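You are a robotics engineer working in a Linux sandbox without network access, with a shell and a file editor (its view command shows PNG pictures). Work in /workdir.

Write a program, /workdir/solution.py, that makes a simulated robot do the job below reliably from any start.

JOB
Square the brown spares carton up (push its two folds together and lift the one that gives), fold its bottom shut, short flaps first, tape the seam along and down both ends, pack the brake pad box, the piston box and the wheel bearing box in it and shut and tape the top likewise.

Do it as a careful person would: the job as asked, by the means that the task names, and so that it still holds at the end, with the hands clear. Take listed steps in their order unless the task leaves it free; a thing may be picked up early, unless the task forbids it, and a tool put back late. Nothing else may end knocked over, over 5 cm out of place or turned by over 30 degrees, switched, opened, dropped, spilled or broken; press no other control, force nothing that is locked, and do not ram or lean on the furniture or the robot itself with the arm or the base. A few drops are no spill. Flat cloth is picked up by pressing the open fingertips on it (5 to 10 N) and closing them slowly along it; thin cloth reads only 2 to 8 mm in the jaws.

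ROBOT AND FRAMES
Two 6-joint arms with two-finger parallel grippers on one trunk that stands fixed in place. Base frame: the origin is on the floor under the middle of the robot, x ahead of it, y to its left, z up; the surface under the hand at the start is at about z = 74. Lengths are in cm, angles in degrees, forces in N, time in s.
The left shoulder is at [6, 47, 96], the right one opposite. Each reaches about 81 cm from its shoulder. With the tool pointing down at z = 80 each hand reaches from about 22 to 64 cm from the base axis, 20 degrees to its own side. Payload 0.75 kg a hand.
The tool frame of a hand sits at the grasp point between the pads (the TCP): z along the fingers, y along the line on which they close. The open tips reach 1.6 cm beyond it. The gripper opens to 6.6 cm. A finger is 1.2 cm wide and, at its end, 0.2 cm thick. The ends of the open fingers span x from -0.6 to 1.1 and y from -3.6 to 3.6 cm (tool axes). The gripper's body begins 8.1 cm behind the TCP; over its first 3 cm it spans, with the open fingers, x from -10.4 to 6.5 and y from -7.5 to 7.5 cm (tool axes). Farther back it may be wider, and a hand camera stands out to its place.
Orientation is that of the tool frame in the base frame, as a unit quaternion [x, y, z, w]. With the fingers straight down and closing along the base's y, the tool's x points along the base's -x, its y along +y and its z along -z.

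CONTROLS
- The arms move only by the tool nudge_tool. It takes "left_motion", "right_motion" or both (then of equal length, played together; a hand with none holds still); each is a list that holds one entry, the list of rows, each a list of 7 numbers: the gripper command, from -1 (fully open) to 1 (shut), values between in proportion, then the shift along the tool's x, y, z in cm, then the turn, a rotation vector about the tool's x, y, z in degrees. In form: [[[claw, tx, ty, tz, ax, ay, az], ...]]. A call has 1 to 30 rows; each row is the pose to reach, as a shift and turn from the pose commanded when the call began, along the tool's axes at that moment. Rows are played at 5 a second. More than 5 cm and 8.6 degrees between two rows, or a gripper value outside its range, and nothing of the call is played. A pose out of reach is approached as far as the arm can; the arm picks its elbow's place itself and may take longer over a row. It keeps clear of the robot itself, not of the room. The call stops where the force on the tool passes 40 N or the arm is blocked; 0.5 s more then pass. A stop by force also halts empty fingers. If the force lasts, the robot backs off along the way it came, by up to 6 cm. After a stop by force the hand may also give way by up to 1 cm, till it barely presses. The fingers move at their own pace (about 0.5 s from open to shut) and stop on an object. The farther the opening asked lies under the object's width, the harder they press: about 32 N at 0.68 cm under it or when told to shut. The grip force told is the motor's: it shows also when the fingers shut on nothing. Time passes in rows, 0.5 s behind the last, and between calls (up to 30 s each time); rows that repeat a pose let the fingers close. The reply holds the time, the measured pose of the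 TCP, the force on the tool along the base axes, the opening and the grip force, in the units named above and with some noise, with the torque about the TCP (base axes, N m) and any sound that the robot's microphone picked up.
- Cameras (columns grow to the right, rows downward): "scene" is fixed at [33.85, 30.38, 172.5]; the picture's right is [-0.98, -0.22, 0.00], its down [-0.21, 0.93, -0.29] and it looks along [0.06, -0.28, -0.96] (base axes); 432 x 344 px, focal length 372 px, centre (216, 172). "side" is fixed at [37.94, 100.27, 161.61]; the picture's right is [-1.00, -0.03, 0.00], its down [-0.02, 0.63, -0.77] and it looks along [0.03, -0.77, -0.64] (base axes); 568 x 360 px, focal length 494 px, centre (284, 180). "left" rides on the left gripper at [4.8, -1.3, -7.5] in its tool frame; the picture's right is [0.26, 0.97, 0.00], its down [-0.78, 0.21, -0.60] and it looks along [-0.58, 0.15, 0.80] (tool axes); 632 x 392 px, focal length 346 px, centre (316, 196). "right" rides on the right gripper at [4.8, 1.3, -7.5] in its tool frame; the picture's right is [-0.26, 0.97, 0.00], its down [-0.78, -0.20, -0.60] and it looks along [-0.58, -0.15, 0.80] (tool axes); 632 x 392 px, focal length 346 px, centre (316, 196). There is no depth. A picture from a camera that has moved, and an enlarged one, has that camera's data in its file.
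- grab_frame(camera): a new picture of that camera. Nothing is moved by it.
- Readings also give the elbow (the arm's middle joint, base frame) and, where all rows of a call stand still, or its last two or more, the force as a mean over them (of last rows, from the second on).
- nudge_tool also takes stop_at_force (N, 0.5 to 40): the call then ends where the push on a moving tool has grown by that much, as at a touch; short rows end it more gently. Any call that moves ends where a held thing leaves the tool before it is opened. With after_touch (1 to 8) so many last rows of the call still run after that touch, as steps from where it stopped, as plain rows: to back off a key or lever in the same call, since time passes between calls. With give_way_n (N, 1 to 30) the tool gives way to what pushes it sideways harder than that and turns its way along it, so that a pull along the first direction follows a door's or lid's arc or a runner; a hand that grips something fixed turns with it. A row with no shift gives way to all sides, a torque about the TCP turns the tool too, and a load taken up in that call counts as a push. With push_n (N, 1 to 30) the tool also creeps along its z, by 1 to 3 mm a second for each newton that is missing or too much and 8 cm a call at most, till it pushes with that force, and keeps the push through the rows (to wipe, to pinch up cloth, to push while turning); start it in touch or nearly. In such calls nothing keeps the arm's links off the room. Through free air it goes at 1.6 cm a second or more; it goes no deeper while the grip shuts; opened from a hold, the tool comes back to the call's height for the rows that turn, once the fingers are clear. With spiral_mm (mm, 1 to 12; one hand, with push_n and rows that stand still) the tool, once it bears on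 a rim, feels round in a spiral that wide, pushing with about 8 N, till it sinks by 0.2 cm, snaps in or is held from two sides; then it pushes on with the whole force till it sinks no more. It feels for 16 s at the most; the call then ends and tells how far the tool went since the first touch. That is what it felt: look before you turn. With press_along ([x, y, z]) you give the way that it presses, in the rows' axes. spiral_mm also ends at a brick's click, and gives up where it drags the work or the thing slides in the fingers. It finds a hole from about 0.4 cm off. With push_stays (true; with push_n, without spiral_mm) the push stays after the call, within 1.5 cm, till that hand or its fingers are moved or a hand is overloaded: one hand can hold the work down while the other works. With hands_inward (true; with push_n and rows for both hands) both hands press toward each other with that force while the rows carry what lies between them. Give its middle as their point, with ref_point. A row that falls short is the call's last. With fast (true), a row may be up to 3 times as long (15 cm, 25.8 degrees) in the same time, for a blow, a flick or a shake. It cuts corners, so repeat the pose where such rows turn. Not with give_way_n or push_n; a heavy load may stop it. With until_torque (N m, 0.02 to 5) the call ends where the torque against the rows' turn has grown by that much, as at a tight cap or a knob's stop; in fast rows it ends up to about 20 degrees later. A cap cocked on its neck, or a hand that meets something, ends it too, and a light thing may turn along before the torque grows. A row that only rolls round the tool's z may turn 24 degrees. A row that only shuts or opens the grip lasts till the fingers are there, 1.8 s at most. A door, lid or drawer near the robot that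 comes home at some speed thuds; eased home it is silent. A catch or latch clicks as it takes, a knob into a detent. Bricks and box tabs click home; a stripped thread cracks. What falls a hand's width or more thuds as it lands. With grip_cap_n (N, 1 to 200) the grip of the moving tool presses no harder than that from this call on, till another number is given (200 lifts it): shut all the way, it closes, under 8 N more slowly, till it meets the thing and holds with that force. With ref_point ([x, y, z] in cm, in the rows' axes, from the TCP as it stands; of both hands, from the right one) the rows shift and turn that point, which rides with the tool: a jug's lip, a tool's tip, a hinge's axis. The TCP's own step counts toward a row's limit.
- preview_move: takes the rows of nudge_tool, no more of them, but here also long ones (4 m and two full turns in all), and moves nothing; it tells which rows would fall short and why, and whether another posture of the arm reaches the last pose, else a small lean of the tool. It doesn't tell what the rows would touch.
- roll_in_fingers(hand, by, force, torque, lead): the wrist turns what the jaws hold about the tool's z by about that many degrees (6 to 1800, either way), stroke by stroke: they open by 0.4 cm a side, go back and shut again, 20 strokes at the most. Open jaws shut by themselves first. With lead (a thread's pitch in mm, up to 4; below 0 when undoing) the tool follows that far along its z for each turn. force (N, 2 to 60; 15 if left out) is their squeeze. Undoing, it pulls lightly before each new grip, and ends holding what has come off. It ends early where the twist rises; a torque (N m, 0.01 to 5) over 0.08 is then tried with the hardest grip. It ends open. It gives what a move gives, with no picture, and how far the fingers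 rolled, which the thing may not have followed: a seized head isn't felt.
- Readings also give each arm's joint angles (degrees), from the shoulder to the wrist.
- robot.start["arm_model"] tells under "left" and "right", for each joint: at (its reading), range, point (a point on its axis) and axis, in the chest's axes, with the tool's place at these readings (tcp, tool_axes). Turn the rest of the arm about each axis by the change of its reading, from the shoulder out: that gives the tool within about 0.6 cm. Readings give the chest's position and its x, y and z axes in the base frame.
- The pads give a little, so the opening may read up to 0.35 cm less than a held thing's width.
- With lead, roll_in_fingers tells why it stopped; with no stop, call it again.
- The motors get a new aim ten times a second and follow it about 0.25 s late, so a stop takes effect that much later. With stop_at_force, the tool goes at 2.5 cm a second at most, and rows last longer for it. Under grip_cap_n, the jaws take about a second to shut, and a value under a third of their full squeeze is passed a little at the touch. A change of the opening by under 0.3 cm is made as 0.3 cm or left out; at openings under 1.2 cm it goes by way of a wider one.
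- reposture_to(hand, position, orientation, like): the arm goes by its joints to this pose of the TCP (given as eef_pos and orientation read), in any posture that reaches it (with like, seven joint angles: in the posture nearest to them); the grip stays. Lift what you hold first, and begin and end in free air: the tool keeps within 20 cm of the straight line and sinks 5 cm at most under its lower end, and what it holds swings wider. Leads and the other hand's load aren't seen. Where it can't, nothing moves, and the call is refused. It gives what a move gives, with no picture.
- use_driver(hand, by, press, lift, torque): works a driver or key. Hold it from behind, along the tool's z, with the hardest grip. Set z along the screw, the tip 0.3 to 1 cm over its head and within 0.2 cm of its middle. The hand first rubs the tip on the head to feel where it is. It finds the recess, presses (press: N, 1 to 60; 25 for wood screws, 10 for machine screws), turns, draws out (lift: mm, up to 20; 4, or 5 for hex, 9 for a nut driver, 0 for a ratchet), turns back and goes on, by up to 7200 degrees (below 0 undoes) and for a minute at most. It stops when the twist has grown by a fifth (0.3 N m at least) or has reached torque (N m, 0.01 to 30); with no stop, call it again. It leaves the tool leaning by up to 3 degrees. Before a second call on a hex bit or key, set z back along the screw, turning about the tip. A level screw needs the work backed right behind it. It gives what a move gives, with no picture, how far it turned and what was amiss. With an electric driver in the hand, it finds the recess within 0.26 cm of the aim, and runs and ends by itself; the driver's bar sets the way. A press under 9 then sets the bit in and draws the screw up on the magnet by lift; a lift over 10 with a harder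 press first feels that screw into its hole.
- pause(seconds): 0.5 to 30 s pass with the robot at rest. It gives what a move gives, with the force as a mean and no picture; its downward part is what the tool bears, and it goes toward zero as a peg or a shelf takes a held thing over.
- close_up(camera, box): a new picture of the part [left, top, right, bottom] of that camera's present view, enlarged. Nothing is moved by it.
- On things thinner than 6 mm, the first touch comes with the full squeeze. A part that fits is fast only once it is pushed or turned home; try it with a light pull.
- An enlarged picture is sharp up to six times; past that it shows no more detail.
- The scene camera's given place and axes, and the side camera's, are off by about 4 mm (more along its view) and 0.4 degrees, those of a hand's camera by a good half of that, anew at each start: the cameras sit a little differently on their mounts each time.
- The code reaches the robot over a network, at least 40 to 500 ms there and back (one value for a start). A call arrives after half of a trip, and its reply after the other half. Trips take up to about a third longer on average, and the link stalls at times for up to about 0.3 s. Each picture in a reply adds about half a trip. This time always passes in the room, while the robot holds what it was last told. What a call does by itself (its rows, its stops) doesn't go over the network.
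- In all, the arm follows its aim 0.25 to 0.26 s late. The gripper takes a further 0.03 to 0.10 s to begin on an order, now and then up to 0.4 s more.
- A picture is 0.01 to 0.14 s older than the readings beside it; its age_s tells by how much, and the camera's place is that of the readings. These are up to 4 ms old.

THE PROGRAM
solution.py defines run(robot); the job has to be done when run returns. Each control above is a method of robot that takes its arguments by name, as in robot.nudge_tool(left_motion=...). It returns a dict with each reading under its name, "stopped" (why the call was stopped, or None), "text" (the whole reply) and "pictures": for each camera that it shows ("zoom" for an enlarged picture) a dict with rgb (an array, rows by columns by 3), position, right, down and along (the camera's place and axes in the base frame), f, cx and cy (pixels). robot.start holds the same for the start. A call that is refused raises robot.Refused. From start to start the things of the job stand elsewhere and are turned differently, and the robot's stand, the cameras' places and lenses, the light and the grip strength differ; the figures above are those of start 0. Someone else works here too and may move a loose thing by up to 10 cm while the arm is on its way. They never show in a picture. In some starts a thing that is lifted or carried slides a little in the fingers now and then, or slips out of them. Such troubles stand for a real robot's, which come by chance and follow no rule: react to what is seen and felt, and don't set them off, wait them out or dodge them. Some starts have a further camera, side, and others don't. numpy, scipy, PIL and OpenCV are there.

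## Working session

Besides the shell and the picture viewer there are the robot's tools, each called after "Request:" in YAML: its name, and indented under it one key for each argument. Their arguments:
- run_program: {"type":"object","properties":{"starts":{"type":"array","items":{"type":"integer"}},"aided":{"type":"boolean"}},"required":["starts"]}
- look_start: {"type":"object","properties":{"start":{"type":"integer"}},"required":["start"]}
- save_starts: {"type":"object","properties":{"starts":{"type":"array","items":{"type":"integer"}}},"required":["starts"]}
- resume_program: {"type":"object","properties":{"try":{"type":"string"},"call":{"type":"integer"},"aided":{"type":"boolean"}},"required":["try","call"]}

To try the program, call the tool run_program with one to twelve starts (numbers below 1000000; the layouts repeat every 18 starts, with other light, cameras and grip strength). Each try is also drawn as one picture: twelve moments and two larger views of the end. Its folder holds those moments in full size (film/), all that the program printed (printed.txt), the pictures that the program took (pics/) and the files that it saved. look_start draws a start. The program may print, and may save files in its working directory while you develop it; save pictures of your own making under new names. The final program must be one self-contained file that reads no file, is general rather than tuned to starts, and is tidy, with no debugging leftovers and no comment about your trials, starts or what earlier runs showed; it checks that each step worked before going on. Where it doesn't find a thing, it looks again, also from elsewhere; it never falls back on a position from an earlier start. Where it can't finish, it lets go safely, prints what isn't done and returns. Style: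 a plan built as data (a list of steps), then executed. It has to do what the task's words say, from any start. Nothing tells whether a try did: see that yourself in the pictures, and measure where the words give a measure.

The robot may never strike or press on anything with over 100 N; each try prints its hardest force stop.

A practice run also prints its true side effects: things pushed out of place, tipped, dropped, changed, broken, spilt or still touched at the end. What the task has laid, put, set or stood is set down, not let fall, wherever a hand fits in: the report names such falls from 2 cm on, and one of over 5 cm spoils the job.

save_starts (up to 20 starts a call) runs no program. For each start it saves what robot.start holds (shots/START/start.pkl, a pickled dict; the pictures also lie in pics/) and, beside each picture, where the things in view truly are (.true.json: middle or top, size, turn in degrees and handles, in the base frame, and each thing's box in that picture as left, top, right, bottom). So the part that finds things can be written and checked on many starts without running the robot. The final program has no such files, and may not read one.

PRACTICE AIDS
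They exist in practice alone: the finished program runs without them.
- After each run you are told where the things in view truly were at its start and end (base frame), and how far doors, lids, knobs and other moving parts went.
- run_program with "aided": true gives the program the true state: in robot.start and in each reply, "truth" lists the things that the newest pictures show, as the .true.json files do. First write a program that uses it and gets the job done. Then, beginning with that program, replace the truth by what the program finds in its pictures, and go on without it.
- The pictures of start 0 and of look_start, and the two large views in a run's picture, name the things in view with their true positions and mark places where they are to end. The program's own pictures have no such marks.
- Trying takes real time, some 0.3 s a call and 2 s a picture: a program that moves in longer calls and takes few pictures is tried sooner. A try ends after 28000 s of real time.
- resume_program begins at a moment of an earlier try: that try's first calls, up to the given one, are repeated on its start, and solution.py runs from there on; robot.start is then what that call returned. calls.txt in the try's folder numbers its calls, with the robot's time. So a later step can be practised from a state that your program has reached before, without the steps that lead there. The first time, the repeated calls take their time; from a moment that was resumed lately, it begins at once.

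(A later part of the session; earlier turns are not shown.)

View /workdir/tmp/a.png

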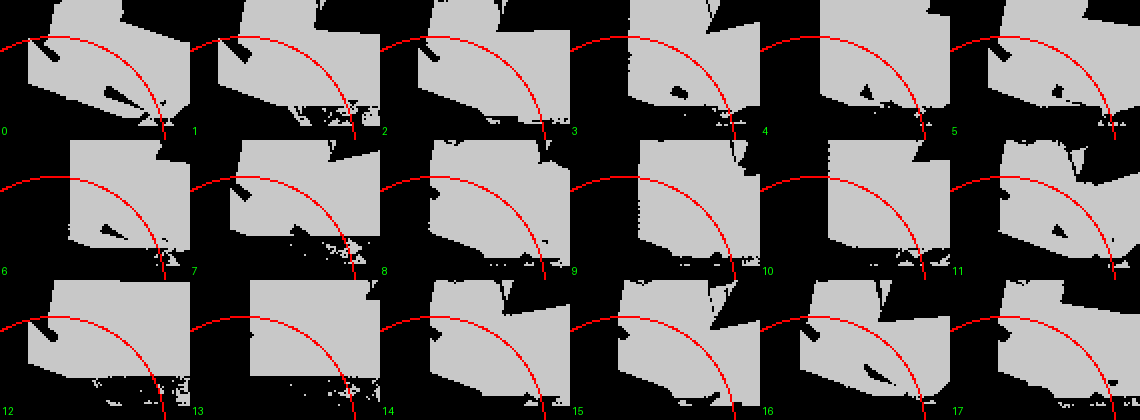

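```bash
cd /workdir && wc -l src/*.py solution.py && cmp solution.py old/final_152.py && echo same && cat dev/ends2.py && cat src/y_plan.py src/z_run.py
```

```text
   133 src/a_geom.py
   266 src/b_arm.py
   150 src/c_room.py
   132 src/d_cal.py
    83 src/e_fit.py
   102 src/f_look.py
   154 src/g_things.py
   202 src/h_find.py
    91 src/i_poses.py
   655 src/j_job.py
    30 src/y_plan.py
    12 src/z_run.py
  1991 solution.py
  4001 total
same
# the end views after each taping (bottom, top) of unaided runs -> tmp/a.png
import sys,glob,json,os,numpy as np
from PIL import Image,ImageDraw
rows=[]
for R in sys.argv[1:]:
  for R in sorted(glob.glob(f'/workdir/runs/{R}*')):
    P=[(int(os.path.basename(f).split('_')[0]),f,json.load(open(f))) for f in glob.glob(R+'/pics/*.json') if f.endswith(('left.json','right.json'))]; P.sort(key=lambda p:p[:2])
    def end(j,s): return j['along'][2]>-0.68 and j['along'][1]*s<-0.65 and 20<(j['position'][1]+16)*s<40
    last={}
    for a,b in zip(P,P[1:]):
        if a[0]>100 and a[1].endswith('left.json') and b[1].endswith('right.json') and end(a[2],1) and end(b[2],-1) and b[2]['position'][2]>97: last[b[2]['position'][2]>106.5]=(a,b)
    row=[]
    for k in (True,False):
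        for n,f,j in last.get(k,()):
            im=Image.open(f[:-4]+'png').crop((166,70,466,330)).resize((200,173)); ImageDraw.Draw(im).text((2,2),f'{R[-3:]} {n}',fill=(0,160,0)); row.append(im)
    rows.append(row)
S=Image.new('RGB',(1600,173*((len(rows)+1)//2)))
for i,r in enumerate(rows):
    for k,im in enumerate(r): S.paste(im,(200*k+800*(i%2),173*(i//2)))
S.save('/workdir/tmp/a.png'); print(S.size)

# --------------------------------------------------------------------------- the plan
Step = namedtuple('Step', 'words action')
PLAN = [Step('calibrate the arms', Job.calibrate),
        Step('find the things', Job.survey),
        Step('square the carton up', Job.square),
        Step('stand it bottom up', Job.stand_up),
        Step('fold its bottom shut', Job.fold),
        Step('tape its bottom', Job.tape),
        Step('turn it over', Job.turn_over),
        *[Step(f'pack the {name}', partial(Job.pack, name=name)) for name in BOXES],
        Step('fold its top shut', Job.fold),
        Step('tape its top', Job.tape),
        Step('take the hands away', Job.withdraw)]
TRIES = 8


def carry_out(job, step):
    """Tells whether the step worked; after a trouble the hands let go safely and try anew."""
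    job.cramped = 0
    for attempt in range(TRIES):
        try:
            if attempt:
                job.recover()
            step.action(job)
            return True
        except (Trouble, job.robot.Refused) as trouble:
            print(f'Trouble at "{step.words}": {trouble}')
            job.cramped += isinstance(trouble, NoRoom)
    return False


def run(robot):
    job = Job(robot)
    for number, step in enumerate(PLAN):
        if not carry_out(job, step):
            for action in (job.recover, job.withdraw):
                with suppress(Trouble, robot.Refused):
                    action()
            print('Not done:', '; '.join(step.words for step in PLAN[number:]))
            return
    print('The job is done.')
```

```bash
cd /workdir && sed -n 1,330p src/j_job.py
```

```text
# --------------------------------------------------------------------------- the job
# Where the carton is worked on, chosen for the reach of both arms, and the room that it needs there.
TAPE_PLACE, PACK_PLACE = spot_at(39.7, -15.8, -100, LEVEL), spot_at(40.5, 0.5, -90, LEVEL)
WORK_PLACE = Block(vec(41, -12, LEVEL), np.eye(3), vec(14, 23.5, 9))
OPEN_PLACE = vec(45, -55, LEVEL)            # where the right hand can lift the gun whichever way it points
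# Where the hand goes in the carton with each box: its place, direction and lean, and how it takes the box.
Slot = namedtuple('Slot', 'along across direction lean first_lean ahead depth on')
SLOTS = {BRAKE: Slot(-5, 3.1, 126, 32, 26, 2.2, -0.15, None), PISTON: Slot(5.5, 2.7, 47, 27, 27, 0.8, 0, None),
         BEARING: Slot(-5, 3.1, 126, 32, 32, 1.7, 0.3, BRAKE)}
FLOOR, LOWEST = 0.75, 5.4                   # heights of the carton's inner floor, and of the TCP as deep as the hand fits in
# Where the tape has to lie: along the carton, and up from the middle of its walls.
SEAM, LEGS = [(along, 5.3) for along in range(-10, 11, 2)], list(product((-10.9, 10.9), (4.3, 2.8, 1.3)))


def gap_between(points, blocks):
    """The least level distance of the points from the blocks."""
    return min((np.linalg.norm(np.maximum(np.abs((points - middle) @ axes) - half, 0), axis=1).min()
                for middle, axes, half in blocks), default=np.inf)


def footprint(spot, size):
    return spot.holds([np.mgrid[-0.5:0.5:5j, -0.5:0.5:3j, 0:1:2j].reshape(3, -1).T * size])[0]


def strip_shows(views, body, track):
    """Tells whether the colour is stronger than on the card beside it, all along the track. Glare may wash it out in a view."""
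    def contrast(view, along, up):
        points = vec([body.at(along, across, up) for across in (-3.4, 3.4, -1.7, -0.9, 0.9, 1.7)])
        strength = cv2.remap(cv2.blur(view.tints[1], (3, 3)), np.float32(view.pixels(points)), None, cv2.INTER_LINEAR)[0]
        faced = up > 5 or (view.place - body.middle) @ body.along / along > 1.5
        return strength[2:].max() / strength[:2].max() if faced and strength[:2].min() > 0.07 else 0

    return all(any(contrast(view, *point) > 1.33 for view in views) for point in track)


class Job(Watcher):
    """The steps of the job. Each looks first, does what is still to do, and checks the result."""

    def __init__(self, robot):
        super().__init__(robot)
        self.fold_push = 15                 # N; raised when the fold does not give
        self.opened = False                 # whether the folds were pushed before
        self.cramped = 0                    # how often an arm had no room in this step; more is then made
        self.leg = 5.4                      # how far down the end the roller goes to begin a strip
        self.gun_home = None                # where the gun was taken from, till it is back there

    def both(self, stages, **options):
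        self.move({hand: [stage[hand] for stage in stages] for hand in HANDS}, **options)

    def ready_both(self, stages):
        self.get_ready({hand: [stage[hand] for stage in stages] for hand in HANDS}, CARTON)
        return self.confirm(self.carton, *HANDS)

    @property
    def body(self):
        """The middle of the standing carton's walls."""
        return self.carton.spot.raised(MIDDLES[self.carton.form.stance])

    @property
    def flat_place(self):
        """Where the carton is opened: far enough from the gun to leave the right hand room."""
        return spot_at(40.5, max(-9.5, self.gun.spot.middle[1] + 39.5), -90, LEVEL)

    # ------------------------------------------------------------------ moving the carton
    def bring(self, goal):
        for play in (0.5 if self.cramped else 1.3, 1.6, 2, 2.5):
            self.see(self.carton)
            if self.carton.spot.near(goal, play, 3 * play):
                return
            if self.carton.form.stance == LYING:
                self.drag(goal)
            elif self.carton.form.stance == BOTTOM_UP:
                self.carry(goal, self.carton.form, (MIDDLES[BOTTOM_UP],) * 2, lift=1.5)
            else:
                self.carry(goal, self.carton.form, (6.5, 6.5), lean=65)
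        raise Trouble('the carton could not be brought to its place')

    def drag(self, goal):
        """Slides the lying carton over the table, pressed flat. The left hand helps where it reaches."""
        start, high, paths = self.carton.spot, 15 * sin(self.carton.form.wall), {}
        for hand, point in (('right', (5, 0)), ('left', (-16, -6))):
            at, pull = partial(on_flat, point), 2.5 * unit(goal.at(*point) - start.at(*point))
            ways = [at(start, 11 + high / 2), at(start, 1), at(start), at(start, 0, -4 * Z), at(start, 0, -8 * Z),
                    *[at(start.toward(goal, share), 0, pull - 8 * Z) for share in np.linspace(0.05, 1, 6)],
                    at(goal), at(goal, 5 + high)]
            if hand == 'right' or self.can(hand, ways, CARTON):
                paths[hand] = ways
        self.get_ready(paths, CARTON)
        self.confirm(self.carton, *paths)
        self.move({hand: ways[1:4] for hand, ways in paths.items()}, speed=1.1, hold=2)
        felt = {hand: (self.arms[hand].point(TIP) - ways[3].p) * Z for hand, ways in paths.items()}
        for part in (slice(4, -2), slice(-2, None)):
            self.move({hand: [way._replace(p=way.p + felt[hand]) for way in ways[part]] for hand, ways in paths.items()},
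                      speed=1.1, spin=3, hold=1)
        self.put(self.carton, goal)

    def carry(self, goal, form, heights, rolls=(0, 0), lift=0, lean=86):
        """Takes the carton between both hands to the goal, rolling it about its length on the way."""
        start = self.carton.spot

        def at(share, up, gap=0, push=6):
            height, roll = (a + share * (b - a) for a, b in (heights, rolls))
            return between_hands(start.toward(goal, share), height + up, roll, gap, push, lean)

        take = [at(0, 0, 3.5, 0), at(0, 0, 1, 0), at(0, 0, 0, 0), at(0, 0)]
        bring = [at(share, lift) for share in np.linspace(0, 1, 7)]
        leave = [at(1, 0.1), at(1, 0.1, 0, 0), at(1, 0.1, 3.5, 0)]
        self.ready_both(take + bring + leave)
        self.both(take[1:], speed=0.7, hold=3)
        self.both(bring, speed=1.5, spin=5)
        self.put(self.carton, goal, form)
        self.both(leave[:1], speed=0.8, hold=1)
        self.both(leave[1:], speed=0.8)

    def square(self):
        """Opens the flat carton by its two folds, and creases it past square so that it stays open."""
        self.clear_work_place()
        if self.carton.form.stance != LYING or self.carton.form.wall >= SQUARE:
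            return
        self.bring(self.flat_place)
        self.crease_folds(self.lift_fold())
        self.locate(self.carton)
        if self.carton.form.wall < SQUARE:
            raise Trouble('the carton has not stayed square')

    def fold_stages(self):
        """The lying carton's lower wall, and the stages in which the fingertips come to its folds and lift one.
        Folds that were opened before give at once."""
        spot, wall = self.carton.spot, self.carton.form.wall
        front, middle = Spot(spot.at(-7.5 * cos(wall)), spot.along), max(30, wall + 15)

        def pushing(angle, share=1):
            share *= 1 if wall < FLAT + 2 else min(1, (angle - wall + 10) / 50)
            return at_folds(front, angle, share * np.interp(angle, [8, 16, 30, 40, 86], [self.fold_push, 11, 8, 6, 2.5]))

        come = [at_folds(front, wall, 0, gap, lift) for gap, lift in ((2, 4), (1.3, 0.5), (0.6, 0.1), (0.4, 0))]
        push = [pushing(wall, share) for share in np.linspace(0.1, 1, 10)] + [pushing(wall + 3), pushing(wall + 6)]
        begin, rise = ([pushing(angle) for angle in np.linspace(*ends, 7)[1:]] for ends in ((wall + 6, middle), (middle, 86)))
        return front, come, push, begin, rise

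    def lift_fold(self):
        """Pushes the folds together and lifts the right one till the short walls stand. Returns the lower wall."""
        front, come, push, begin, rise = self.fold_stages()
        views = self.ready_both(come + begin + rise)
        if self.opened:
            self.measure_wall(views)
            front, come, push, begin, rise = self.fold_stages()
        self.opened = True
        self.both(come[1:2], speed=1.2)
        self.both(come[2:], speed=0.4)
        self.both(push[:-2], hold=1)
        self.mark('push')
        self.both(push[-2:], speed=0.2)
        self.mark('give')
        self.both(begin, speed=0.6)
        self.mark('mid')
        if not -2.5 < (self.astray('right') - self.astray('left')) @ front.along < 1:
            self.fold_push += 3
            self.both([push[3], push[0], *come[1::-1]], speed=0.6)
            raise Trouble('the fold has not given')
        self.both(rise, speed=0.8)
        self.mark('risen')
        return front

    def crease_folds(self, front):
        """Pins the right wall upright and lifts the left fold, so that the walls bend well past square."""
        hinge = Spot(vec(*self.arms['left'].point(LEAD)[:2], LEVEL) + 21.3 * front.along, front.along)
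        for angles in ((0,), (5, 10, 15, 20), (30, 37, 43)):
            self.both([past_square(hinge, angle) for angle in angles], speed=0.5, spin=3, hold=2, stop_at_force=20)
            self.mark(f'past{angles[-1]}')
            if angles[-1] < 30 and (self.astray('right')[2] < -0.8 or self.astray('left') @ front.along < -0.9):
                self.both([past_square(hinge, 0, 1), *(at_folds(front, angle) for angle in (80, 60, 40)),
                           at_folds(front, 30, 0, 3), at_folds(front, 30, 0, 3, 6)], speed=1)
                raise Trouble('a fingertip has slipped from its fold')
        self.both([past_square(hinge, angle, 1) for angle in (35, 25, 15, 5, 0)], speed=1.5)
        self.move({'left': [Way(hinge.at(-25.3, 0, 1.5), at=LEAD)]}, speed=1.5)
        self.move({'right': [Way(hinge.at(up=18), at=LEAD)]}, speed=1)
        self.put(self.carton, Spot(hinge.at(-9.2), hinge.along), Form(LYING, 80))

    def stand_up(self):
        self.square()
        if self.carton.form.stance == LYING:
            self.carry(PACK_PLACE, Form(BOTTOM_UP), (7.7, MIDDLES[BOTTOM_UP]), (0, 90), lift=5.5)
            self.locate(self.carton)
        if self.carton.form.stance == LYING:
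            raise Trouble('the carton has not been stood up')

    def turn_over(self):
        """Open and upright the carton has the same outline as shut and bottom up; the tape tells them apart."""
        self.clear_work_place()
        if self.carton.form.stance == BOTTOM_UP:
            self.carry(PACK_PLACE, Form(UPRIGHT), (8.9, 8.9), (-90, 90), lift=4.5)
        if strip_shows(self.locate(self.carton), self.carton.spot.raised(MIDDLES[BOTTOM_UP]), SEAM):
            self.reshape(stance=BOTTOM_UP, shorts=85, front=90, back=90)
            raise Trouble('the carton has not been turned over')

    # ------------------------------------------------------------------ folding
    def fold(self):
        """Folds the short flaps in, and the long ones over them."""
        self.see(self.carton)
        creases = {'shorts': self.crease_shorts, 'front': partial(self.crease, -1), 'back': partial(self.crease, 1)}
        for flaps, crease in creases.items():
            if not getattr(self.carton.form, flaps):
                self.clear_work_place()
                self.bring(PACK_PLACE)
                crease()
                if not self.rule_out(self.locate(self.carton), **{flaps: 0}):
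                    self.reshape(**{flaps: 0})
                    raise Trouble('the flaps have not stayed folded')

    def reshape(self, **angles):
        self.put(self.carton, self.carton.spot, self.carton.form._replace(**angles))

    def crease_shorts(self):
        """Folds both short flaps in at once under spread fingertips, which keep the carton square."""
        at = partial(on_short_flaps, self.body, 0)
        come = [at(0, 5.5, lift, push, wall=self.carton.form.wall) for lift, push in ((4.5, 0), (1.5, 0), (0, 0), (-0.1, 1.5))]
        crease = [at(angle, reach, 0, 18 / reach) for angle, reach in
                  ((6, 5.5), (20, 5.5), (35, 5.5), (50, 5.2), (65, 4.7), (80, 4.3), (95, 4), (105, 4))]
        leave = [at(90, 4), at(65, 4, 1), at(45, 3, 2), at(90, -4, 4.5)]
        self.ready_both(come + crease + leave)
        self.both(come[1:2], speed=0.8)
        self.both(come[2:] + crease[:2], speed=0.3)
        self.mark('shorts20')
        self.both(crease[2:], speed=0.6, hold=5)
        self.mark('shorts')
        self.both(leave, speed=1.2)
        self.reshape(wall=90, shorts=PRESSED)

    def crease(self, flap):
        """Holds the short flaps down and creases one long flap over them."""
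        at, shorts = partial(on_short_flaps, self.body, flap), self.carton.form.shorts
        come = [at(90, -4, 4), at(shorts, 3.3, 1.5), at(shorts + 5, 3.3), at(92, 2.8, 0, 4)]
        down = partial(at, 100, 2.5, 0, 6)
        crease = [down(roll) for roll in range(0, 81, 10)] + [down(80, gap) for gap in (6.2, 5.7, 5.2, 4.8, 4.4)]
        leave = [down(80, 5.5), down(80), down(40), down(), at(90, 2.5, 1.5), at(90, -4, 3.5)]
        self.ready_both(come + crease + leave)
        self.both(come[1:], speed=0.7)
        self.mark('astride')
        self.both(crease, speed=0.8, spin=5, hold=3)
        self.both(leave, speed=1.2)
        self.reshape(shorts=85, **{'front' if flap < 0 else 'back': CREASED})

    def shut_flaps(self):
        """Presses both long flaps flat at once; the left hand stays to hold them."""
        body = self.body

        def at(angle, lift=0, push=0):
            (left, down), (right, force) = (on_long_flap(body, flap, along, 5.5, angle, lift, push)
                                            for flap, along in ((-1, 0), (1, 3)))
            return {'left': holding(body)._replace(p=left, force=down),
                    'right': Way(right, leaning(-body.along, 45), SHUT, force, PAD)}

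        come = [at(25, 4), at(28, 0.8)]
        press = [at(angle, 0, push) for angle, push in ((31, 0.5), (40, 1.3), (52, 2.3), (65, 3.3), (78, 4), (90, 5))]
        hold = [holding(body, across=2, lift=0.5, push=3), holding(body, across=2, push=8), holding(body)]
        leave = [at(90, lift)['right'] for lift in (0, 3, 8)]
        self.ready_both(come + press + [{'left': left, 'right': right} for left, right in zip(hold, leave)])
        self.both(come[1:], speed=1.2)
        self.both(press, speed=0.6)
        self.mark('pressed')
        self.move({'left': hold}, speed=0.6, hold=1)
        self.move({'right': leave}, speed=1.5)
        self.reshape(front=90, back=90)
        if not self.shows_shut(self.locate(self.carton, self.end_views())):
            raise Trouble('the flaps are not held shut')

    def shows_shut(self, views):
        return self.carton.form.front == 90 and all(self.rule_out(views, back=angle) for angle in (CREASED, PRESSED))

    def end_views(self):
        """Low pictures of the carton's ends by the hands that are free."""
        body = self.body
        return [view for hand, side in SIDES.items() for view in self.views_from(
            hand, (self.viewpoint(hand, body.at(-side * far, -aside, up), body.at(-side * 7, 0, 4), spin)
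                   for far, aside, up in ((32, 6, 22), (28, 8, 26), (24, 8, 28)) for spin in (0, 40, -40)))]

    # ------------------------------------------------------------------ taping
    def tape(self):
        """Lays one strip up one end, along the seam and down the other end."""
        self.see(self.carton)
        if self.gun_home:
            self.fetch_gun()
        if self.carton.form.back == 90 and self.tape_shows():
            return
        self.see(self.gun)
        self.clear_work_place()
        self.bring(TAPE_PLACE)
        self.shut_flaps()
        self.take_gun()
        self.start_strip()
        self.end_strip()
        self.return_gun()
        self.move({'left': [holding(self.body, -2, 0.5, 0, 0), holding(self.body, -2, 0, 9, 0)]}, speed=1.5)
        self.fetch_gun()
        if not self.tape_shows():
            self.leg = min(5.8, self.leg + 0.5)
            raise Trouble('the tape does not hold the seam and both ends')

    def roller(self, *place, **options):
        return with_roller(self.arms['right'].hold, self.body, *place, **options)

    def take_gun(self):
        """Lifts the gun by its handle, so that it swings down in the fingers and hangs from them."""
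        arm, at = self.arms['right'], partial(on_gun, self.gun.spot, GRIP)
        come = [at(0, 4, 7)._replace(claw=OPEN), at(0, 4, 0.2)]
        rise = [at(tilt, 4 + tilt / 2, 0.2) for tilt in (10, 20, 30, 40, 50, 58)] + [at(58, 34, 6)]
        self.get_ready({'right': come + rise}, GUN)
        self.confirm(self.gun, 'right')
        self.grasp('right', self.gun, self.gun.spot, come[1], 2.1, 200)
        self.gun_home = self.gun_home or self.gun.spot
        arm.load = GUN_MASS / 2, np.zeros(3)
        self.move({'right': rise}, speed=1.8)
        arm.hold = Hold(self.gun, PINCH, 95)
        lean = 34
        for play in (3, 3, 4, 8):
            self.see_gun()
            lack = PIVOT - arm.hold.pivot
            if lack < play:
                return
            lean += min(lack, 18)
            self.move({'right': [at(58, lean, lean / 2 - 11)]}, spin=2, hold=2)
            arm.hold = arm.hold.moved(0, 0, min(lack, 18))
        raise Trouble('the tape gun does not hang as it should')

    def see_gun(self):
        arm = self.arms['right']
        self.see_hold('right')
        arm.load = GUN_MASS, arm.hold.points(GUN_MIDDLE)
```

```bash
cd /workdir && sed -n 330,655p src/j_job.py
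```

```text
        arm.load = GUN_MASS, arm.hold.points(GUN_MIDDLE)

    def return_gun(self):
        """Stands the gun on its nose and lays it down where it lay."""
        arm, spot = self.arms['right'], self.gun_home
        lean = min(arm.hold.pivot - 64, 46)

        def at(share, lift=0.2):
            grip = share * (arm.hold.pinch - PIN @ arm.hold.axes) + (1 - share) * (GRIP - X)
            tilt = share * (arm.hold.pivot - lean)
            return on_gun(spot, grip, tilt, np.interp(tilt, [0, 64], [4, lean]), lift)

        self.get_ready({'right': [at(1, 7), at(1, 1)]}, 'table')
        with suppress(Trouble):
            self.see_gun()
        self.move({'right': [at(1, 1)]}, speed=1.5, spin=4)
        arm.load = GUN_MASS / 2, np.zeros(3)
        self.move({'right': [at(share) for share in np.linspace(0.88, 0, 8)]}, speed=1.5)
        self.release('right', spot, at(0, 8))

    def fetch_gun(self):
        """Checks that the gun lies in its place, and brings it back there if it has slipped from the fingers."""
        gun = self.gun
        for _ in range(5):
            self.locate(gun)
            if gun.form == PLATE_DOWN and gun.spot.near(self.gun_home, 3, 15):
                self.gun_home = None
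                return
            if not (self.lift_gun() or self.slide_gun() if gun.form in (PLATE_DOWN, PLATE_UP) else self.tip_gun()):
                self.bring(PACK_PLACE)
        raise Trouble('the tape gun could not be brought back')

    def stroke_gun(self, track):
        """Takes shut fingertips along a track of points and forces. Tells whether there was a way."""
        for lean, hand, direction in product((0, 15, 30), reversed(HANDS), range(0, 360, 45)):
            ways = [Way(point, leaning(about_z(direction) @ X, lean), SHUT, -push * Z, TIP) for point, push in track]
            if self.can(hand, ways, GUN):
                self.get_ready({hand: ways}, GUN)
                self.move({hand: ways[1:]}, speed=1)
                return True
        return False

    def tip_gun(self):
        """Presses on the gun where it stands on edge and pulls it over, onto its plate if there is room."""
        gun, spot = self.gun, self.gun.spot
        hub, upward = spot.at(*gun.rested(HUB, gun.form)), spot.axes @ gun.resting(gun.form)[1][:, 2]
        others = [block for name in (CARTON, 'leaflet', 'platform') for block in self.blocks[name]]
        for toward in sorted((-upward, upward), key=lambda way: gap_between([hub + 11 * way], others) < 1):
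            if self.stroke_gun([(hub + far * toward + up * Z, push) for far, up, push in
                                ((1, 9, 0), (1, 5, 0), (1, 5, 7), (4.5, 4.9, 7), (8, 3.6, 4), (8, 9, 0))]):
                self.put(gun, Spot(spot.middle + 7 * toward, spot.along), PLATE_UP if toward @ upward > 0 else PLATE_DOWN)
                return True
        return False

    def slide_gun(self):
        """Presses on the roll of the lying gun and slides it to where the hand has room for its handle."""
        gun, spot = self.gun, self.gun.spot
        top = spot.at(*gun.rested(HUB - 1.5 * Y, gun.form)) + 2.9 * Z
        shift = (OPEN_PLACE - top) * (1, 1, 0) + self.dice.normal(size=3) * (1.5, 1.5, 0)
        pull = [(top + share * shift, 10) for share in (0, 0, 1)]
        if self.stroke_gun([(top + 5 * Z, 0), (top, 0), *pull, (top + shift, 0), (top + shift + 5 * Z, 0)]):
            self.put(gun, Spot(spot.middle + shift, spot.along))
            return True
        return False

    def lift_gun(self):
        """Lifts the lying gun in a light grip, so that it swings down, and lays it at its place. One that lies plate
        up is taken with the hand turned round. Tells whether there was a way."""
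        gun, spot, arm = self.gun, self.gun.spot, self.arms['right']
        turned = gun.form == PLATE_UP
        grip = spot.at(*gun.rested(GRIP - 2.4 * turned * X, gun.form) + 0.2 * Z)
        for first, last, ahead in product((4, 25, -20, 40), (10, 0, 25), (8, 0)):
            low, high = (leaning(spot.along, lean) @ about_z(180 * turned) for lean in (first, last))
            ways = [Way(grip - 7 * low[:, 2], low, OPEN), Way(grip, low), Way(grip + ahead * spot.along + 27 * Z, high)]
            if self.can('right', ways, GUN):
                self.get_ready({'right': ways}, GUN)
                self.confirm(gun, 'right')
                self.grasp('right', gun, spot, ways[1], 2.1, 12)
                arm.load = GUN_MASS / 2, np.zeros(3)
                gun.form, arm.hold = PLATE_DOWN, Hold(gun, PINCH + 2 * turned * Z, 105 - last if turned else 75 + last)
                self.move({'right': ways[2:]}, speed=1.5)
                self.move({'right': [Way(None)]}, hold=3, grip_cap_n=200)
                self.mark('lifted')
                self.return_gun()
                return True
        return False

    def start_strip(self):
        """Sticks the tape to the left end and rolls it up and along the seam. The next strip begins a little
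        short of where this one took, so that the two do not overlap at the middle of the wall."""
        roller, hold, depth = self.roller, partial(holding, self.body), self.leg
        self.move({'right': [roller(26, 0, 20, across=7), roller(15, 3, 35, across=9), roller(0, 3, 45, across=11),
                             roller(-14, 3, 45, across=9), roller(-15.5, 2, 38)]})
        self.see_gun()
        slant = next((slant for slant in range(13, 18)
                      if self.can('right', [roller(-11.85, 1.6 - depth, slant, (9.5, 0))], CARTON, room=6)), 18)
        self.move({'right': [roller(-14.2, -1, 28), roller(-13.2, -depth, slant)]}, speed=1.5)
        self.settle('right')
        self.mark('wall')
        self.heard = ''
        self.move({'right': [roller(-11.85, -depth, slant), roller(-11.85, 0.2 - depth, slant, (4, 0))]}, speed=0.4)
        for rise, push in ((0.4, 7.5), (0.8, 8.5), (1.2, 9.5), (1.6, 9.5)):
            self.move({'right': [roller(-11.85, rise - depth, slant, (push, 0))]}, speed=0.4, hold=4)
            self.mark('stick')
            if 'rip' in self.heard:
                self.leg = max(4.6, depth - rise + 0.25)
                break
        self.move({'right': [roller(-11.85, -3, 18, (6.5, 1.5)), roller(-11.85, -1.6, 22, (5.5, 1.5))]}, speed=0.4)
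        self.mark('up')
        self.move({'right': [roller(-11.85, -0.3, 24, (3.5, 1.5)), roller(-11.6, 1, 24, (2.5, 0.5)),
                             roller(-10.6, 1.2, 24, (2, -0.5)), roller(-8.4, 1, 24, (2, -2.5))]}, speed=0.3)
        self.mark('edge')
        self.check_tape()
        self.move({'left': [Way(None), hold(0, 0.5, 0.8, 0), hold(0, -6.2, 0.8, 0), hold(0, -6.2, 0, 11)]}, speed=1)
        self.move({'right': [roller(along, 1, slant, (3.5, -push))
                             for along, slant, push in ((-7.5, 24, 3), (-6, 24, 7), (0, 27, 7), (8, 34, 7))]}, speed=0.6)
        self.mark('top')
        self.check_tape()

    def check_tape(self):
        if 'rip' not in self.heard.split('snap')[-1]:
            raise Trouble('the tape does not come off the roll')

    def end_strip(self):
        """Rolls the tape over the right edge and down that end, and cuts it there."""
        roller, hold = self.roller, partial(holding, self.body)
        self.move({'left': [hold(0, -6.2, 0, 0), hold(0, -6.2, 1, 0), hold(-2, 0.5, 1, 0), hold(-2, 0.5)]}, speed=1)
        self.move({'right': [roller(9.5, 1, 40, (3.5, -7)), roller(11, 1, 44, (2.5, -3)), roller(13.2, 1, 48, (1, 0)),
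                             roller(13.2, -0.8, 54)]}, speed=0.4, spin=2)
        self.mark('off')
        self.settle('right')
        self.move({'right': [roller(11.85, -1.3, 54), roller(11.85, -1.3, 54, (-5, -1))]}, speed=0.4, hold=2)
        self.mark('over')
        self.heard, depth, arm = '', 4, self.arms['right']
        for slant in (54, 50, 44, 38, 30):
            self.move({'right': [roller(11.85, -depth, slant, (-5, -1.5))]}, speed=0.4, spin=2)
            self.mark(f'down{slant}')
            if 'snap' in self.heard:
                break
            depth += np.clip(arm.point(arm.at)[2] - self.body.at(up=5.25 - 5.5)[2], 0, 1.5)
        self.move({'right': [roller(11.85, -depth, slant), roller(14.5, -depth + 0.5, slant), roller(19, 1, 25)]}, speed=1)

    def tape_shows(self):
        """Tells whether the carton's flaps are shut under a strip that runs along the seam and down each end."""
        views = self.locate(self.carton, self.end_views())
        return self.shows_shut(views) and strip_shows(views, self.body, SEAM + LEGS)

    # ------------------------------------------------------------------ boxes
    def grasp(self, hand, thing, spot, way, width, squeeze):
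        arm = self.arms[hand]
        self.move({hand: [way]}, speed=1.5)
        self.move({hand: [Way(None, claw=SHUT)]}, hold=5, grip_cap_n=squeeze)
        if abs(self.width(hand) - width) > 0.6:
            raise Trouble(f'the fingers have not closed on the {thing.name}')
        p, R = arm.pose
        arm.hold = Hold(thing, (p + R @ PIN - spot.middle) @ spot.axes * (1, 0, 1), heading((-R[2, 2], -R[2, 0])))
        thing.spot = spot
        del self.blocks[thing.name]

    def release(self, hand, spot, away, claw=OPEN):
        arm = self.arms[hand]
        thing, arm.hold, arm.load = arm.hold.thing, None, None
        self.move({hand: [Way(None, claw=claw)]}, hold=4)
        self.put(thing, spot)
        self.move({hand: [away._replace(claw=claw)]}, speed=1.5)

    def pick(self, hand, box, spot, ways):
        self.get_ready({hand: ways}, box.name)
        self.confirm(box, hand)
        self.grasp(hand, box, spot, ways[1], box.form[1], 15)
        self.move({hand: ways[2:]}, speed=1.5)

    def set_down(self, hand, spots):
        """Sets the held box level on the table, at the first of the spots that the hand can get to."""
        arm = self.arms[hand]
        for spot in spots:
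            if self.can(hand, ways := with_box(arm.hold, spot)[:3], 'table', room=0):
                self.get_ready({hand: ways}, 'table')
                with suppress(Trouble):
                    self.see_hold(hand)
                _, low, down, away = with_box(arm.hold, spot)
                self.move({hand: [low, down]}, speed=1, hold=1)
                return self.release(hand, spot, away)
        raise Trouble(f'there is no place to set the {arm.hold.thing.name} down')

    def into_carton(self, box, spot, height=LOWEST):
        slot = SLOTS[box.name]
        R = leaning(about_z(slot.direction) @ spot.along, slot.lean)
        return [Way(spot.at(slot.along, slot.across, up), R) for up in (19 + box.form[2], height)]

    def packing_grasps(self, box, spot, carton):
        """Hands and ways that take a box standing at the spot as its place in the carton needs."""
        slot, grasps, blocks = SLOTS[box.name], [], self.blocks
        self.blocks = {**blocks, CARTON: blocks_round(carton, Carton.shape_of(Form(UPRIGHT)))}
        for hand in HANDS:
            for end in spot.both_ways:
                ways = on_box(end, slot.first_lean, min(slot.ahead, box.form[0] / 4), box.form[2] - slot.depth)
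                if self.can(hand, ways, box.name) and self.can(hand, self.into_carton(box, carton), CARTON, *BOXES):
                    grasps.append((hand, end, ways))
        self.blocks = blocks
        return grasps

    def in_the_way(self, spot, size, more=0):
        """Tells whether a box there would meet the carton or the hands. A tall one reaches up to the hand's wide body."""
        track = [block for share in (0, 0.33, 0.67, 1)
                 for block in blocks_round(self.carton.spot.toward(self.flat_place, share), [np.vstack(self.carton.shape)])]
        left_hand = Block(self.flat_place.at(-26.5, 0.5), np.eye(3), vec(5.5 if size[2] < 4 else 8, 10, 9))
        return gap_between(footprint(spot, size), [WORK_PLACE, left_hand, *track]) < 0.5 + 0.8 * self.cramped + more

    def clear_work_place(self):
        """Sets aside the boxes that are in the way of the work, or that could not be packed from where they stand."""
        for thing in self.carton, *self.loose_boxes:
            self.see(thing)
        flat = self.carton.form.wall < SQUARE
        for box in sorted(self.loose_boxes, key=lambda box: -box.spot.middle[1]):
            if self.in_the_way(box.spot, box.form) or flat and not self.packing_grasps(box, box.spot, PACK_PLACE):
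                self.set_aside(box)

    def set_aside(self, box):
        """Moves a box out of the way, to where it can be packed from; one hand may pass it to the other by way of
        the table. Tells whether there was a way."""
        def final(hand, spot):
            return not self.in_the_way(spot, box.form, 1) and self.packing_grasps(box, spot, PACK_PLACE)

        def passing(hand, spot):
            return any(self.can(OTHER[hand], on_box(end, 20, 0, box.form[2] - 2), box.name) for end in spot.both_ways)

        return any(self.shift(box, tilts, final) or self.shift(box, tilts, passing) and self.shift(box, [0], final)
                   for tilts in ([0], [-9, 9], [-17, 17]))

    def shift(self, box, tilts, suits):
        """Moves a box to the nearest free spot that suits. Tells whether there was one."""
        height, grasps = max(2.3, box.form[2] - 1.2), {}
        for ahead, lean, hand, end, tilt in product((0, -box.form[0] / 4), (20, 35, 5, 48), HANDS, box.spot.both_ways, tilts):
            if self.can(hand, ways := on_box(end, lean, ahead, height, tilt), box.name):
                grasps.setdefault((hand, lean), (end, ahead, ways))
        for spot in self.free_spots(box) if grasps else []:
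            for (hand, lean), (end, ahead, ways) in grasps.items():
                if self.can(hand, on_box(spot, lean, ahead, height), box.name, room=10):
                    if not suits(hand, spot):
                        break
                    self.pick(hand, box, end, ways)
                    self.set_down(hand, [spot])
                    self.locate(box)
                    return True
        return False

    def free_spots(self, box):
        """Spots of the table with room for a box, the roomy and near ones first, in a slightly random order."""
        others = [block for name, blocks in self.blocks.items() if name not in ('table', 'platform', box.name)
                  for block in blocks]
        places = sorted(((x, y) for x in range(24, 65, 2) for y in range(-40, 60, 2)),
                        key=lambda place: np.linalg.norm(place - box.spot.middle[:2]) + 2 * self.dice.random())
        for room in (3, 1.5):
            for x, y in places:
                for direction in (-30, 0, -60, 30, -90, 60, 90):
                    spot = spot_at(x, y, direction, LEVEL)
                    points = footprint(spot, box.form)
                    if gap_between(points, others) > room and self.table_round(points) > room:
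                        yield spot

    def pack(self, name):
        box, slot = self.things[name], SLOTS[name]
        self.bring(PACK_PLACE)
        if not box.fresh and self.lies_in_carton(box):
            self.blocks.pop(name, None)
            return
        self.locate(box)
        if not self.packing_grasps(box, box.spot, self.carton.spot) and not self.set_aside(box):
            self.bring(TAPE_PLACE)
            self.set_aside(box)
            self.bring(PACK_PLACE)
        grasps = self.packing_grasps(box, box.spot, self.carton.spot)
        if not grasps:
            raise Trouble(f'the {name} cannot be taken as the carton needs')
        hand, end, ways = grasps[0]
        arm = self.arms[hand]
        self.pick(hand, box, end, ways)
        self.get_ready({hand: self.into_carton(box, self.carton.spot)}, CARTON, 'table')
        slide, _, swing = self.see_hold(hand)
        if abs(slide) > 1 or abs(swing) > 12:
            raise Trouble(f'the {name} has slid in the fingers')
        below = -(arm.hold.points(box.shape[0]) @ arm.pose_of(arm.aim)[1].T)[:, 2].min()
        floor = FLOOR + (self.things[slot.on].form[2] if slot.on else 0)
        above, down = self.into_carton(box, self.carton.spot, max(LOWEST, floor + below))
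        self.move({hand: [down]}, speed=1.2, hold=2)
        self.release(hand, self.carton.spot, above, max(OPEN, claw_for(self.width(hand) + 1)))
        del self.blocks[name]
        if not self.lies_in_carton(box):
            raise Trouble(f'the {name} does not show in the carton')

    def lies_in_carton(self, box):
        views = self.locate(self.carton)
        inside = self.carton.spot.holds([CORNERS * (10, 7, 4) + 5 * Z])
        return max((likeness(view, box.colours)[cover(view, inside) > 0] > 0.5).sum() for view in views) > 400

    # ------------------------------------------------------------------ ending
    def withdraw(self):
        for hand in HANDS:
            self.stand_back(hand)

    def recover(self):
        """Puts down what the hands hold, and takes them away from the work."""
        for thing in self.things.values():
            thing.fresh = False
        for hand in reversed(HANDS):
            arm = self.arms[hand]
            self.move({hand: [Way(None)]}, hold=6)
            if arm.hold and self.width(hand) < 1:
                thing = arm.hold.thing
                self.put(thing, Spot(vec(*arm.pose[0][:2], LEVEL), thing.spot.along))
                arm.hold = arm.load = None
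            self.back_off(hand)
            if arm.hold and arm.hold.thing is self.gun:
                self.return_gun()
            elif arm.hold:
                self.set_down(hand, chain([arm.hold.thing.spot], self.free_spots(arm.hold.thing)))

    def back_off(self, hand):
        """Takes a hand that is close to something a little way off, in the direction that frees it most."""
        arm, clearance = self.arms[hand], self.gauge(hand, ['table'])
        p, R = arm.pose_of(arm.aim)
        shifts = [3 * unit(shift) for shift in (-R[:, 2], Z, *(Z + about_z(angle) @ X * 2 for angle in range(0, 360, 45)))]
        ends = [(q, shift) for shift in shifts if (q := arm.nearest(p + shift, R, arm.aim)) is not None and arm.room(q) > 2]
        if ends and self.gauge(hand)(arm.aim) < 2:
            self.move({hand: [Way(p + max(ends, key=lambda end: min(3, clearance(end[0])))[1])]}, speed=1)
```

```bash
cd /workdir && cat src/i_poses.py && cat dev/m10.py && cat dev/m4.sh
```

```text
# --------------------------------------------------------------------------- poses of the hands at the work
LEAD = vec(0, 0, 1.7)                       # the front corner of leaning fingertips
PAD = vec(0.8, 0, 1.7)                      # where leaning fingertips bear on something level
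GRIP, NOSE = vec(1.6, 0, 2.9), vec(24.75, 0, 0)     # where the fingers take the gun, and the edge on which it tilts
PIVOT = 111                                 # the gun's angle in the fingers at work


def on_flat(point, spot, lift=0, force=None):
    """The open fingertips on the flat carton, upright so that they do not slip."""
    return Way(spot.at(*point, 1 + lift), leaning(spot.across, 0), OPEN, force, TIP)


def at_folds(front, wall, push=0, gap=0, lift=0):
    """Shut fingertips in the two folds of the lying carton, whose walls stand at that angle to its lower long wall."""
    lean, under = np.interp(wall, [20, 85], [24, 54]), np.interp(wall, [FLAT, 12, 60, 90], [-0.1, -0.35, -0.35, 0])
    return {'left': Way(front.at(-10.6 - 0.2 * sin(wall) - gap, 0, sin(lean) - 0.2 + lift), leaning(front.along, lean),
                        SHUT, push * front.along - min(push, 1.5) * Z, LEAD),
            'right': Way(front.at(10.6 + 15 * cos(wall) + gap, 0, 15 * sin(wall) + under + lift), leaning(-front.along, 30),
                         SHUT, -push * front.along, LEAD)}


def past_square(hinge, angle, push=3.5):
    """The left fingertips lift the long wall about its hinge while the right ones pin the short wall upright."""
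    wall = hinge.along * cos(angle) - Z * sin(angle)
    return {'left': Way(hinge.at(up=0.45) - 21.3 * wall, leaning(hinge.along, 54), SHUT, push * wall, LEAD),
            'right': Way(hinge.at(up=15.15), leaning(-hinge.along, 30), SHUT, -9 * Z, LEAD)}


def between_hands(spot, height, roll=0, gap=0, push=0, lean=86):
    """Both hands with spread fingertips on the carton's short walls, rolled about its length."""
    return {hand: Way(spot.at(-side * (10.9 + gap), 0, height), turn(-spot.along, roll) @ leaning(side * spot.along, lean),
                      claw_for(3.3), side * push * spot.along, TIP) for hand, side in SIDES.items()}


def on_short_flaps(body, flap, angle, reach, lift=0, push=0, roll=0, gap=6.6, wall=90):
    """The open hands on the short flaps: with both fingertips (flap 0), or astride a long flap (-1 front, 1 back).
    The tips meet a steep flap end on, where they do not slip."""
    ways = {}
    for hand, side in SIDES.items():
        inward = about_z(wall - 90) @ body.along * side
        normal, outward = Z * sin(angle) - inward * cos(angle), inward * sin(angle) + Z * cos(angle)
        R = leaning(inward, np.clip(96 - angle, 55, 88))
        outer = flap * np.sign(R[:, 1] @ body.across)
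        ways[hand] = Way(body.at(-side * 10.67, flap * 2.48, 4.7) + reach * outward + (0.3 + lift) * normal,
                         R @ about_z(outer * roll), claw_for(gap), -push * normal, vec(0.6, -outer * (gap / 2 + 0.1), 1.7))
    return ways


def on_long_flap(body, flap, along, reach, angle, lift=0, push=0):
    """A point on the outside of a long flap, and a push there."""
    inward = -flap * body.across
    normal, outward = Z * sin(angle) - inward * cos(angle), inward * sin(angle) + Z * cos(angle)
    return body.at(along, flap * 7.68, 5.05) + reach * outward + (0.25 + lift) * normal, -push * normal


def holding(body, along=0.3, across=1.3, lift=0, push=15):
    """The shut left fingers, camera up, lying across the seam from the front."""
    skew, lean = (np.interp(across, [-6.2, -1], ends) for ends in ([32, 18], [42, 63]))
    R = leaning(body.along * sin(skew) + body.across * cos(skew), lean) @ about_z(180)
    return Way(body.at(along, across, 5.3 + lift), R, SHUT, -push * Z, LEAD)


def on_gun(spot, grip, tilt, lean, lift=0):
    """The hand at that point of the gun while the gun stands on its nose, tilted up by that angle."""
    return Way(spot.at(*NOSE + about_y(tilt) @ (grip - NOSE) + lift * Z), leaning(spot.along, lean))


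def with_roller(hold, body, along, up, slant, push=(0, 0), across=0):
    """The gun's roller at a place measured from the seam's middle, the handle ahead by the slant.
    Allows for the give of the grip, and of the wrist, which sets the roller aside."""
    force = push[0] * body.along + push[1] * Z
    u, v = -Z * cos(slant) - body.along * sin(slant), Z * sin(slant) - body.along * cos(slant)
    R = np.column_stack([u, v, cross(u, v)]) @ hold.axes.T
    roller, middle = hold.points(ROLLER), hold.points(GUN_MIDDLE)
    moment = (cross(R @ roller, -force) + cross(R @ middle, -9.81 * GUN_MASS * Z)) @ cross(u, v) / 100
    give = turn(hold.axes[:, 2], np.sign(moment) * np.interp(abs(moment), [0, 0.5, 0.9, 1.3, 2.5], [0, 1.8, 5.5, 7, 8]))
    across += np.interp(along, [-11, -8, 12], [0.65, 0.15, 0.35]) + np.interp(push[0], [-5, 0], [-0.4, 0])
    return Way(body.at(along, across, 5.25 + up), R @ give.T, SHUT, force, give @ roller)


def on_box(spot, lean, ahead, height, tilt=0):
    """Ways to a box along the open fingers, and up with it. A tilt to the side reaches farther."""
    R, p = turn(spot.along, tilt) @ leaning(spot.along, lean), spot.at(ahead, 0, height + 2 * abs(sin(tilt)))
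    return [Way(p - 7 * R[:, 2], R, OPEN), Way(p, R), Way(p + 6 * Z, R)]


def with_box(hold, spot):
    """Ways down to the spot with a held box, and away from it along the fingers."""
    R = spot.axes @ hold.axes.T
    return [Way(spot.at(*hold.pinch) + shift, R, at=PIN) for shift in (5 * Z, 1.5 * Z, -0.05 * Z, Z - 6 * R[:, 2])]
# offline Monte Carlo from real post-survey states, with placement noise and moved things
exec(open('/workdir/dev/mock3.py').read())
import builtins,io,os
G=globals()
class Dev(Job): pass
class U(pickle.Unpickler):
    def find_class(s,m,n): return G[n] if n in G and 'run_path' in m else super().find_class(m,n)
if not os.path.exists('/workdir/tmp/surveys.pkl'):
    S={}
    for f in sorted(glob.glob('/workdir/runs/1[1-9]*/state.pkl')):
        if int(f.split('/')[3][:3])<115: continue
        h=pickle.load(open(f,'rb'))
        for t in sorted(h)[:8]:
            try: d=U(io.BytesIO(h[t])).load()
            except Exception as e: break
            if d['stepno']==2:
                S[int(f.split('start')[1].split('/')[0])]=dict(bare=d['bare'],leaflet=[tuple(x) for x in d['blocks']['leaflet']],arms={n:(a.offset,a.shift,a.aim) for n,a in d['arms'].items()},things={n:tuple(t.spot) for n,t in d['things'].items()}); break
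    pickle.dump(S,open('/workdir/tmp/surveys.pkl','wb')); print(sorted(S), sorted({k%18 for k in S})); sys.exit()
S=pickle.load(open('/workdir/tmp/surveys.pkl','rb'))
class M(Mock):
    def jig(s,t,d,a): s.put(t,Spot(t.spot.middle+s.rng.normal(size=3)*(d,d,0),about_z(a*s.rng.normal())@t.spot.along))
    def set_down(s,h,spots):
        t=s.arms[h].hold.thing; super().set_down(h,spots); s.jig(t,.3,1.5)
    def drag(s,g): super().drag(g); s.jig(s.carton,.6,1.5)
    def carry(s,*a,**k): super().carry(*a,**k); s.jig(s.carton,.6,1.5)
    def crease_folds(s,f): super().crease_folds(f); s.jig(s.carton,.8,2)
    def crease(s,f): super().crease(f); s.jig(s.carton,.3,1)
    def shut_flaps(s): super().shut_flaps(); s.jig(s.carton,.3,1)
    def confirm(s,thing,*h):
        super().confirm(thing,*h)
        if thing.name in BOXES:
            s.count+=1
            if s.count==s.when:
                others=[b for n,bl in s.blocks.items() if n not in ('table','platform',thing.name) for b in bl]
                for _ in range(100):
                    a=s.rng.uniform(0,360); sp=Spot(thing.spot.middle+s.rng.uniform(5,10)*vec(cos(a),sin(a),0),about_z(s.rng.uniform(-5,5))@thing.spot.along); pts=footprint(sp,thing.form)
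                    if gap_between(pts,others)>1 and s.table_round(pts)>1 and sp.middle[0]<67: break
                s.note=f'{thing.name[:5]} {fm(thing.spot.middle[:2])}->{fm(sp.middle[:2])} {heading(sp.along):.0f}'; s.put(thing,sp); raise Trouble('moved')
    def measure_wall(s,v): pass
for seed in range(int(sys.argv[1]),int(sys.argv[2])):
    k=sorted(S)[seed%len(S)]; d=S[k]
    b=M(Fake(0)); b.quiet=2 if len(sys.argv)<4 else 1; b.rng=np.random.default_rng(seed); b.dice=np.random.default_rng(seed+999); b.count=0; b.when=b.rng.integers(1,10); b.note=''; b.w=5
    del b.blocks['unknown']; b.blocks['leaflet']=[Block(*x) for x in d['leaflet']]; b.bare=d['bare'].copy()
    for n,a in b.arms.items(): a.offset,a.shift,a.aim=d['arms'][n]; a.read=a.aim-a.offset
    for n,t in b.things.items(): b.put(t,Spot(*d['things'][n])); t.fresh=True
    t=time.time(); log=[]
    if b.quiet==2: print=lambda x: log.append(x.split('"')[1][:14]+x.split('":')[1])
    ok=all(carry_out(b,s) for s in PLAN[2:]); print=builtins.print; log=[l for l in log if 'moved' not in l]
    print(seed,k,ok,b.note,round(time.time()-t),'parks',getattr(b,'parks',0),len(log),log[:2],flush=True)
cd /workdir; python3 dev/m4.py 0 1 2 3 4 5 6 7 8 > tmp/o1.txt 2>&1 & python3 dev/m4.py 9 10 11 12 13 14 15 16 17 > tmp/o2.txt 2>&1; wait; cat tmp/o1.txt tmp/o2.txt | sed 's/ box//; s/     park//; s/ left / /; s/ pad//; s/wheel //' | tr '\n' ' ' | sed 's/\(True\|False\) \([0-9]*\)/\1 \2\n/g' | cut -c1-330
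```

```bash
cd /workdir && sed -i 's/crop((166,70,466,330))/crop((166,0,466,260))/' dev/ends2.py && python3 dev/ends2.py 153
```

```text
(1600, 519)
```

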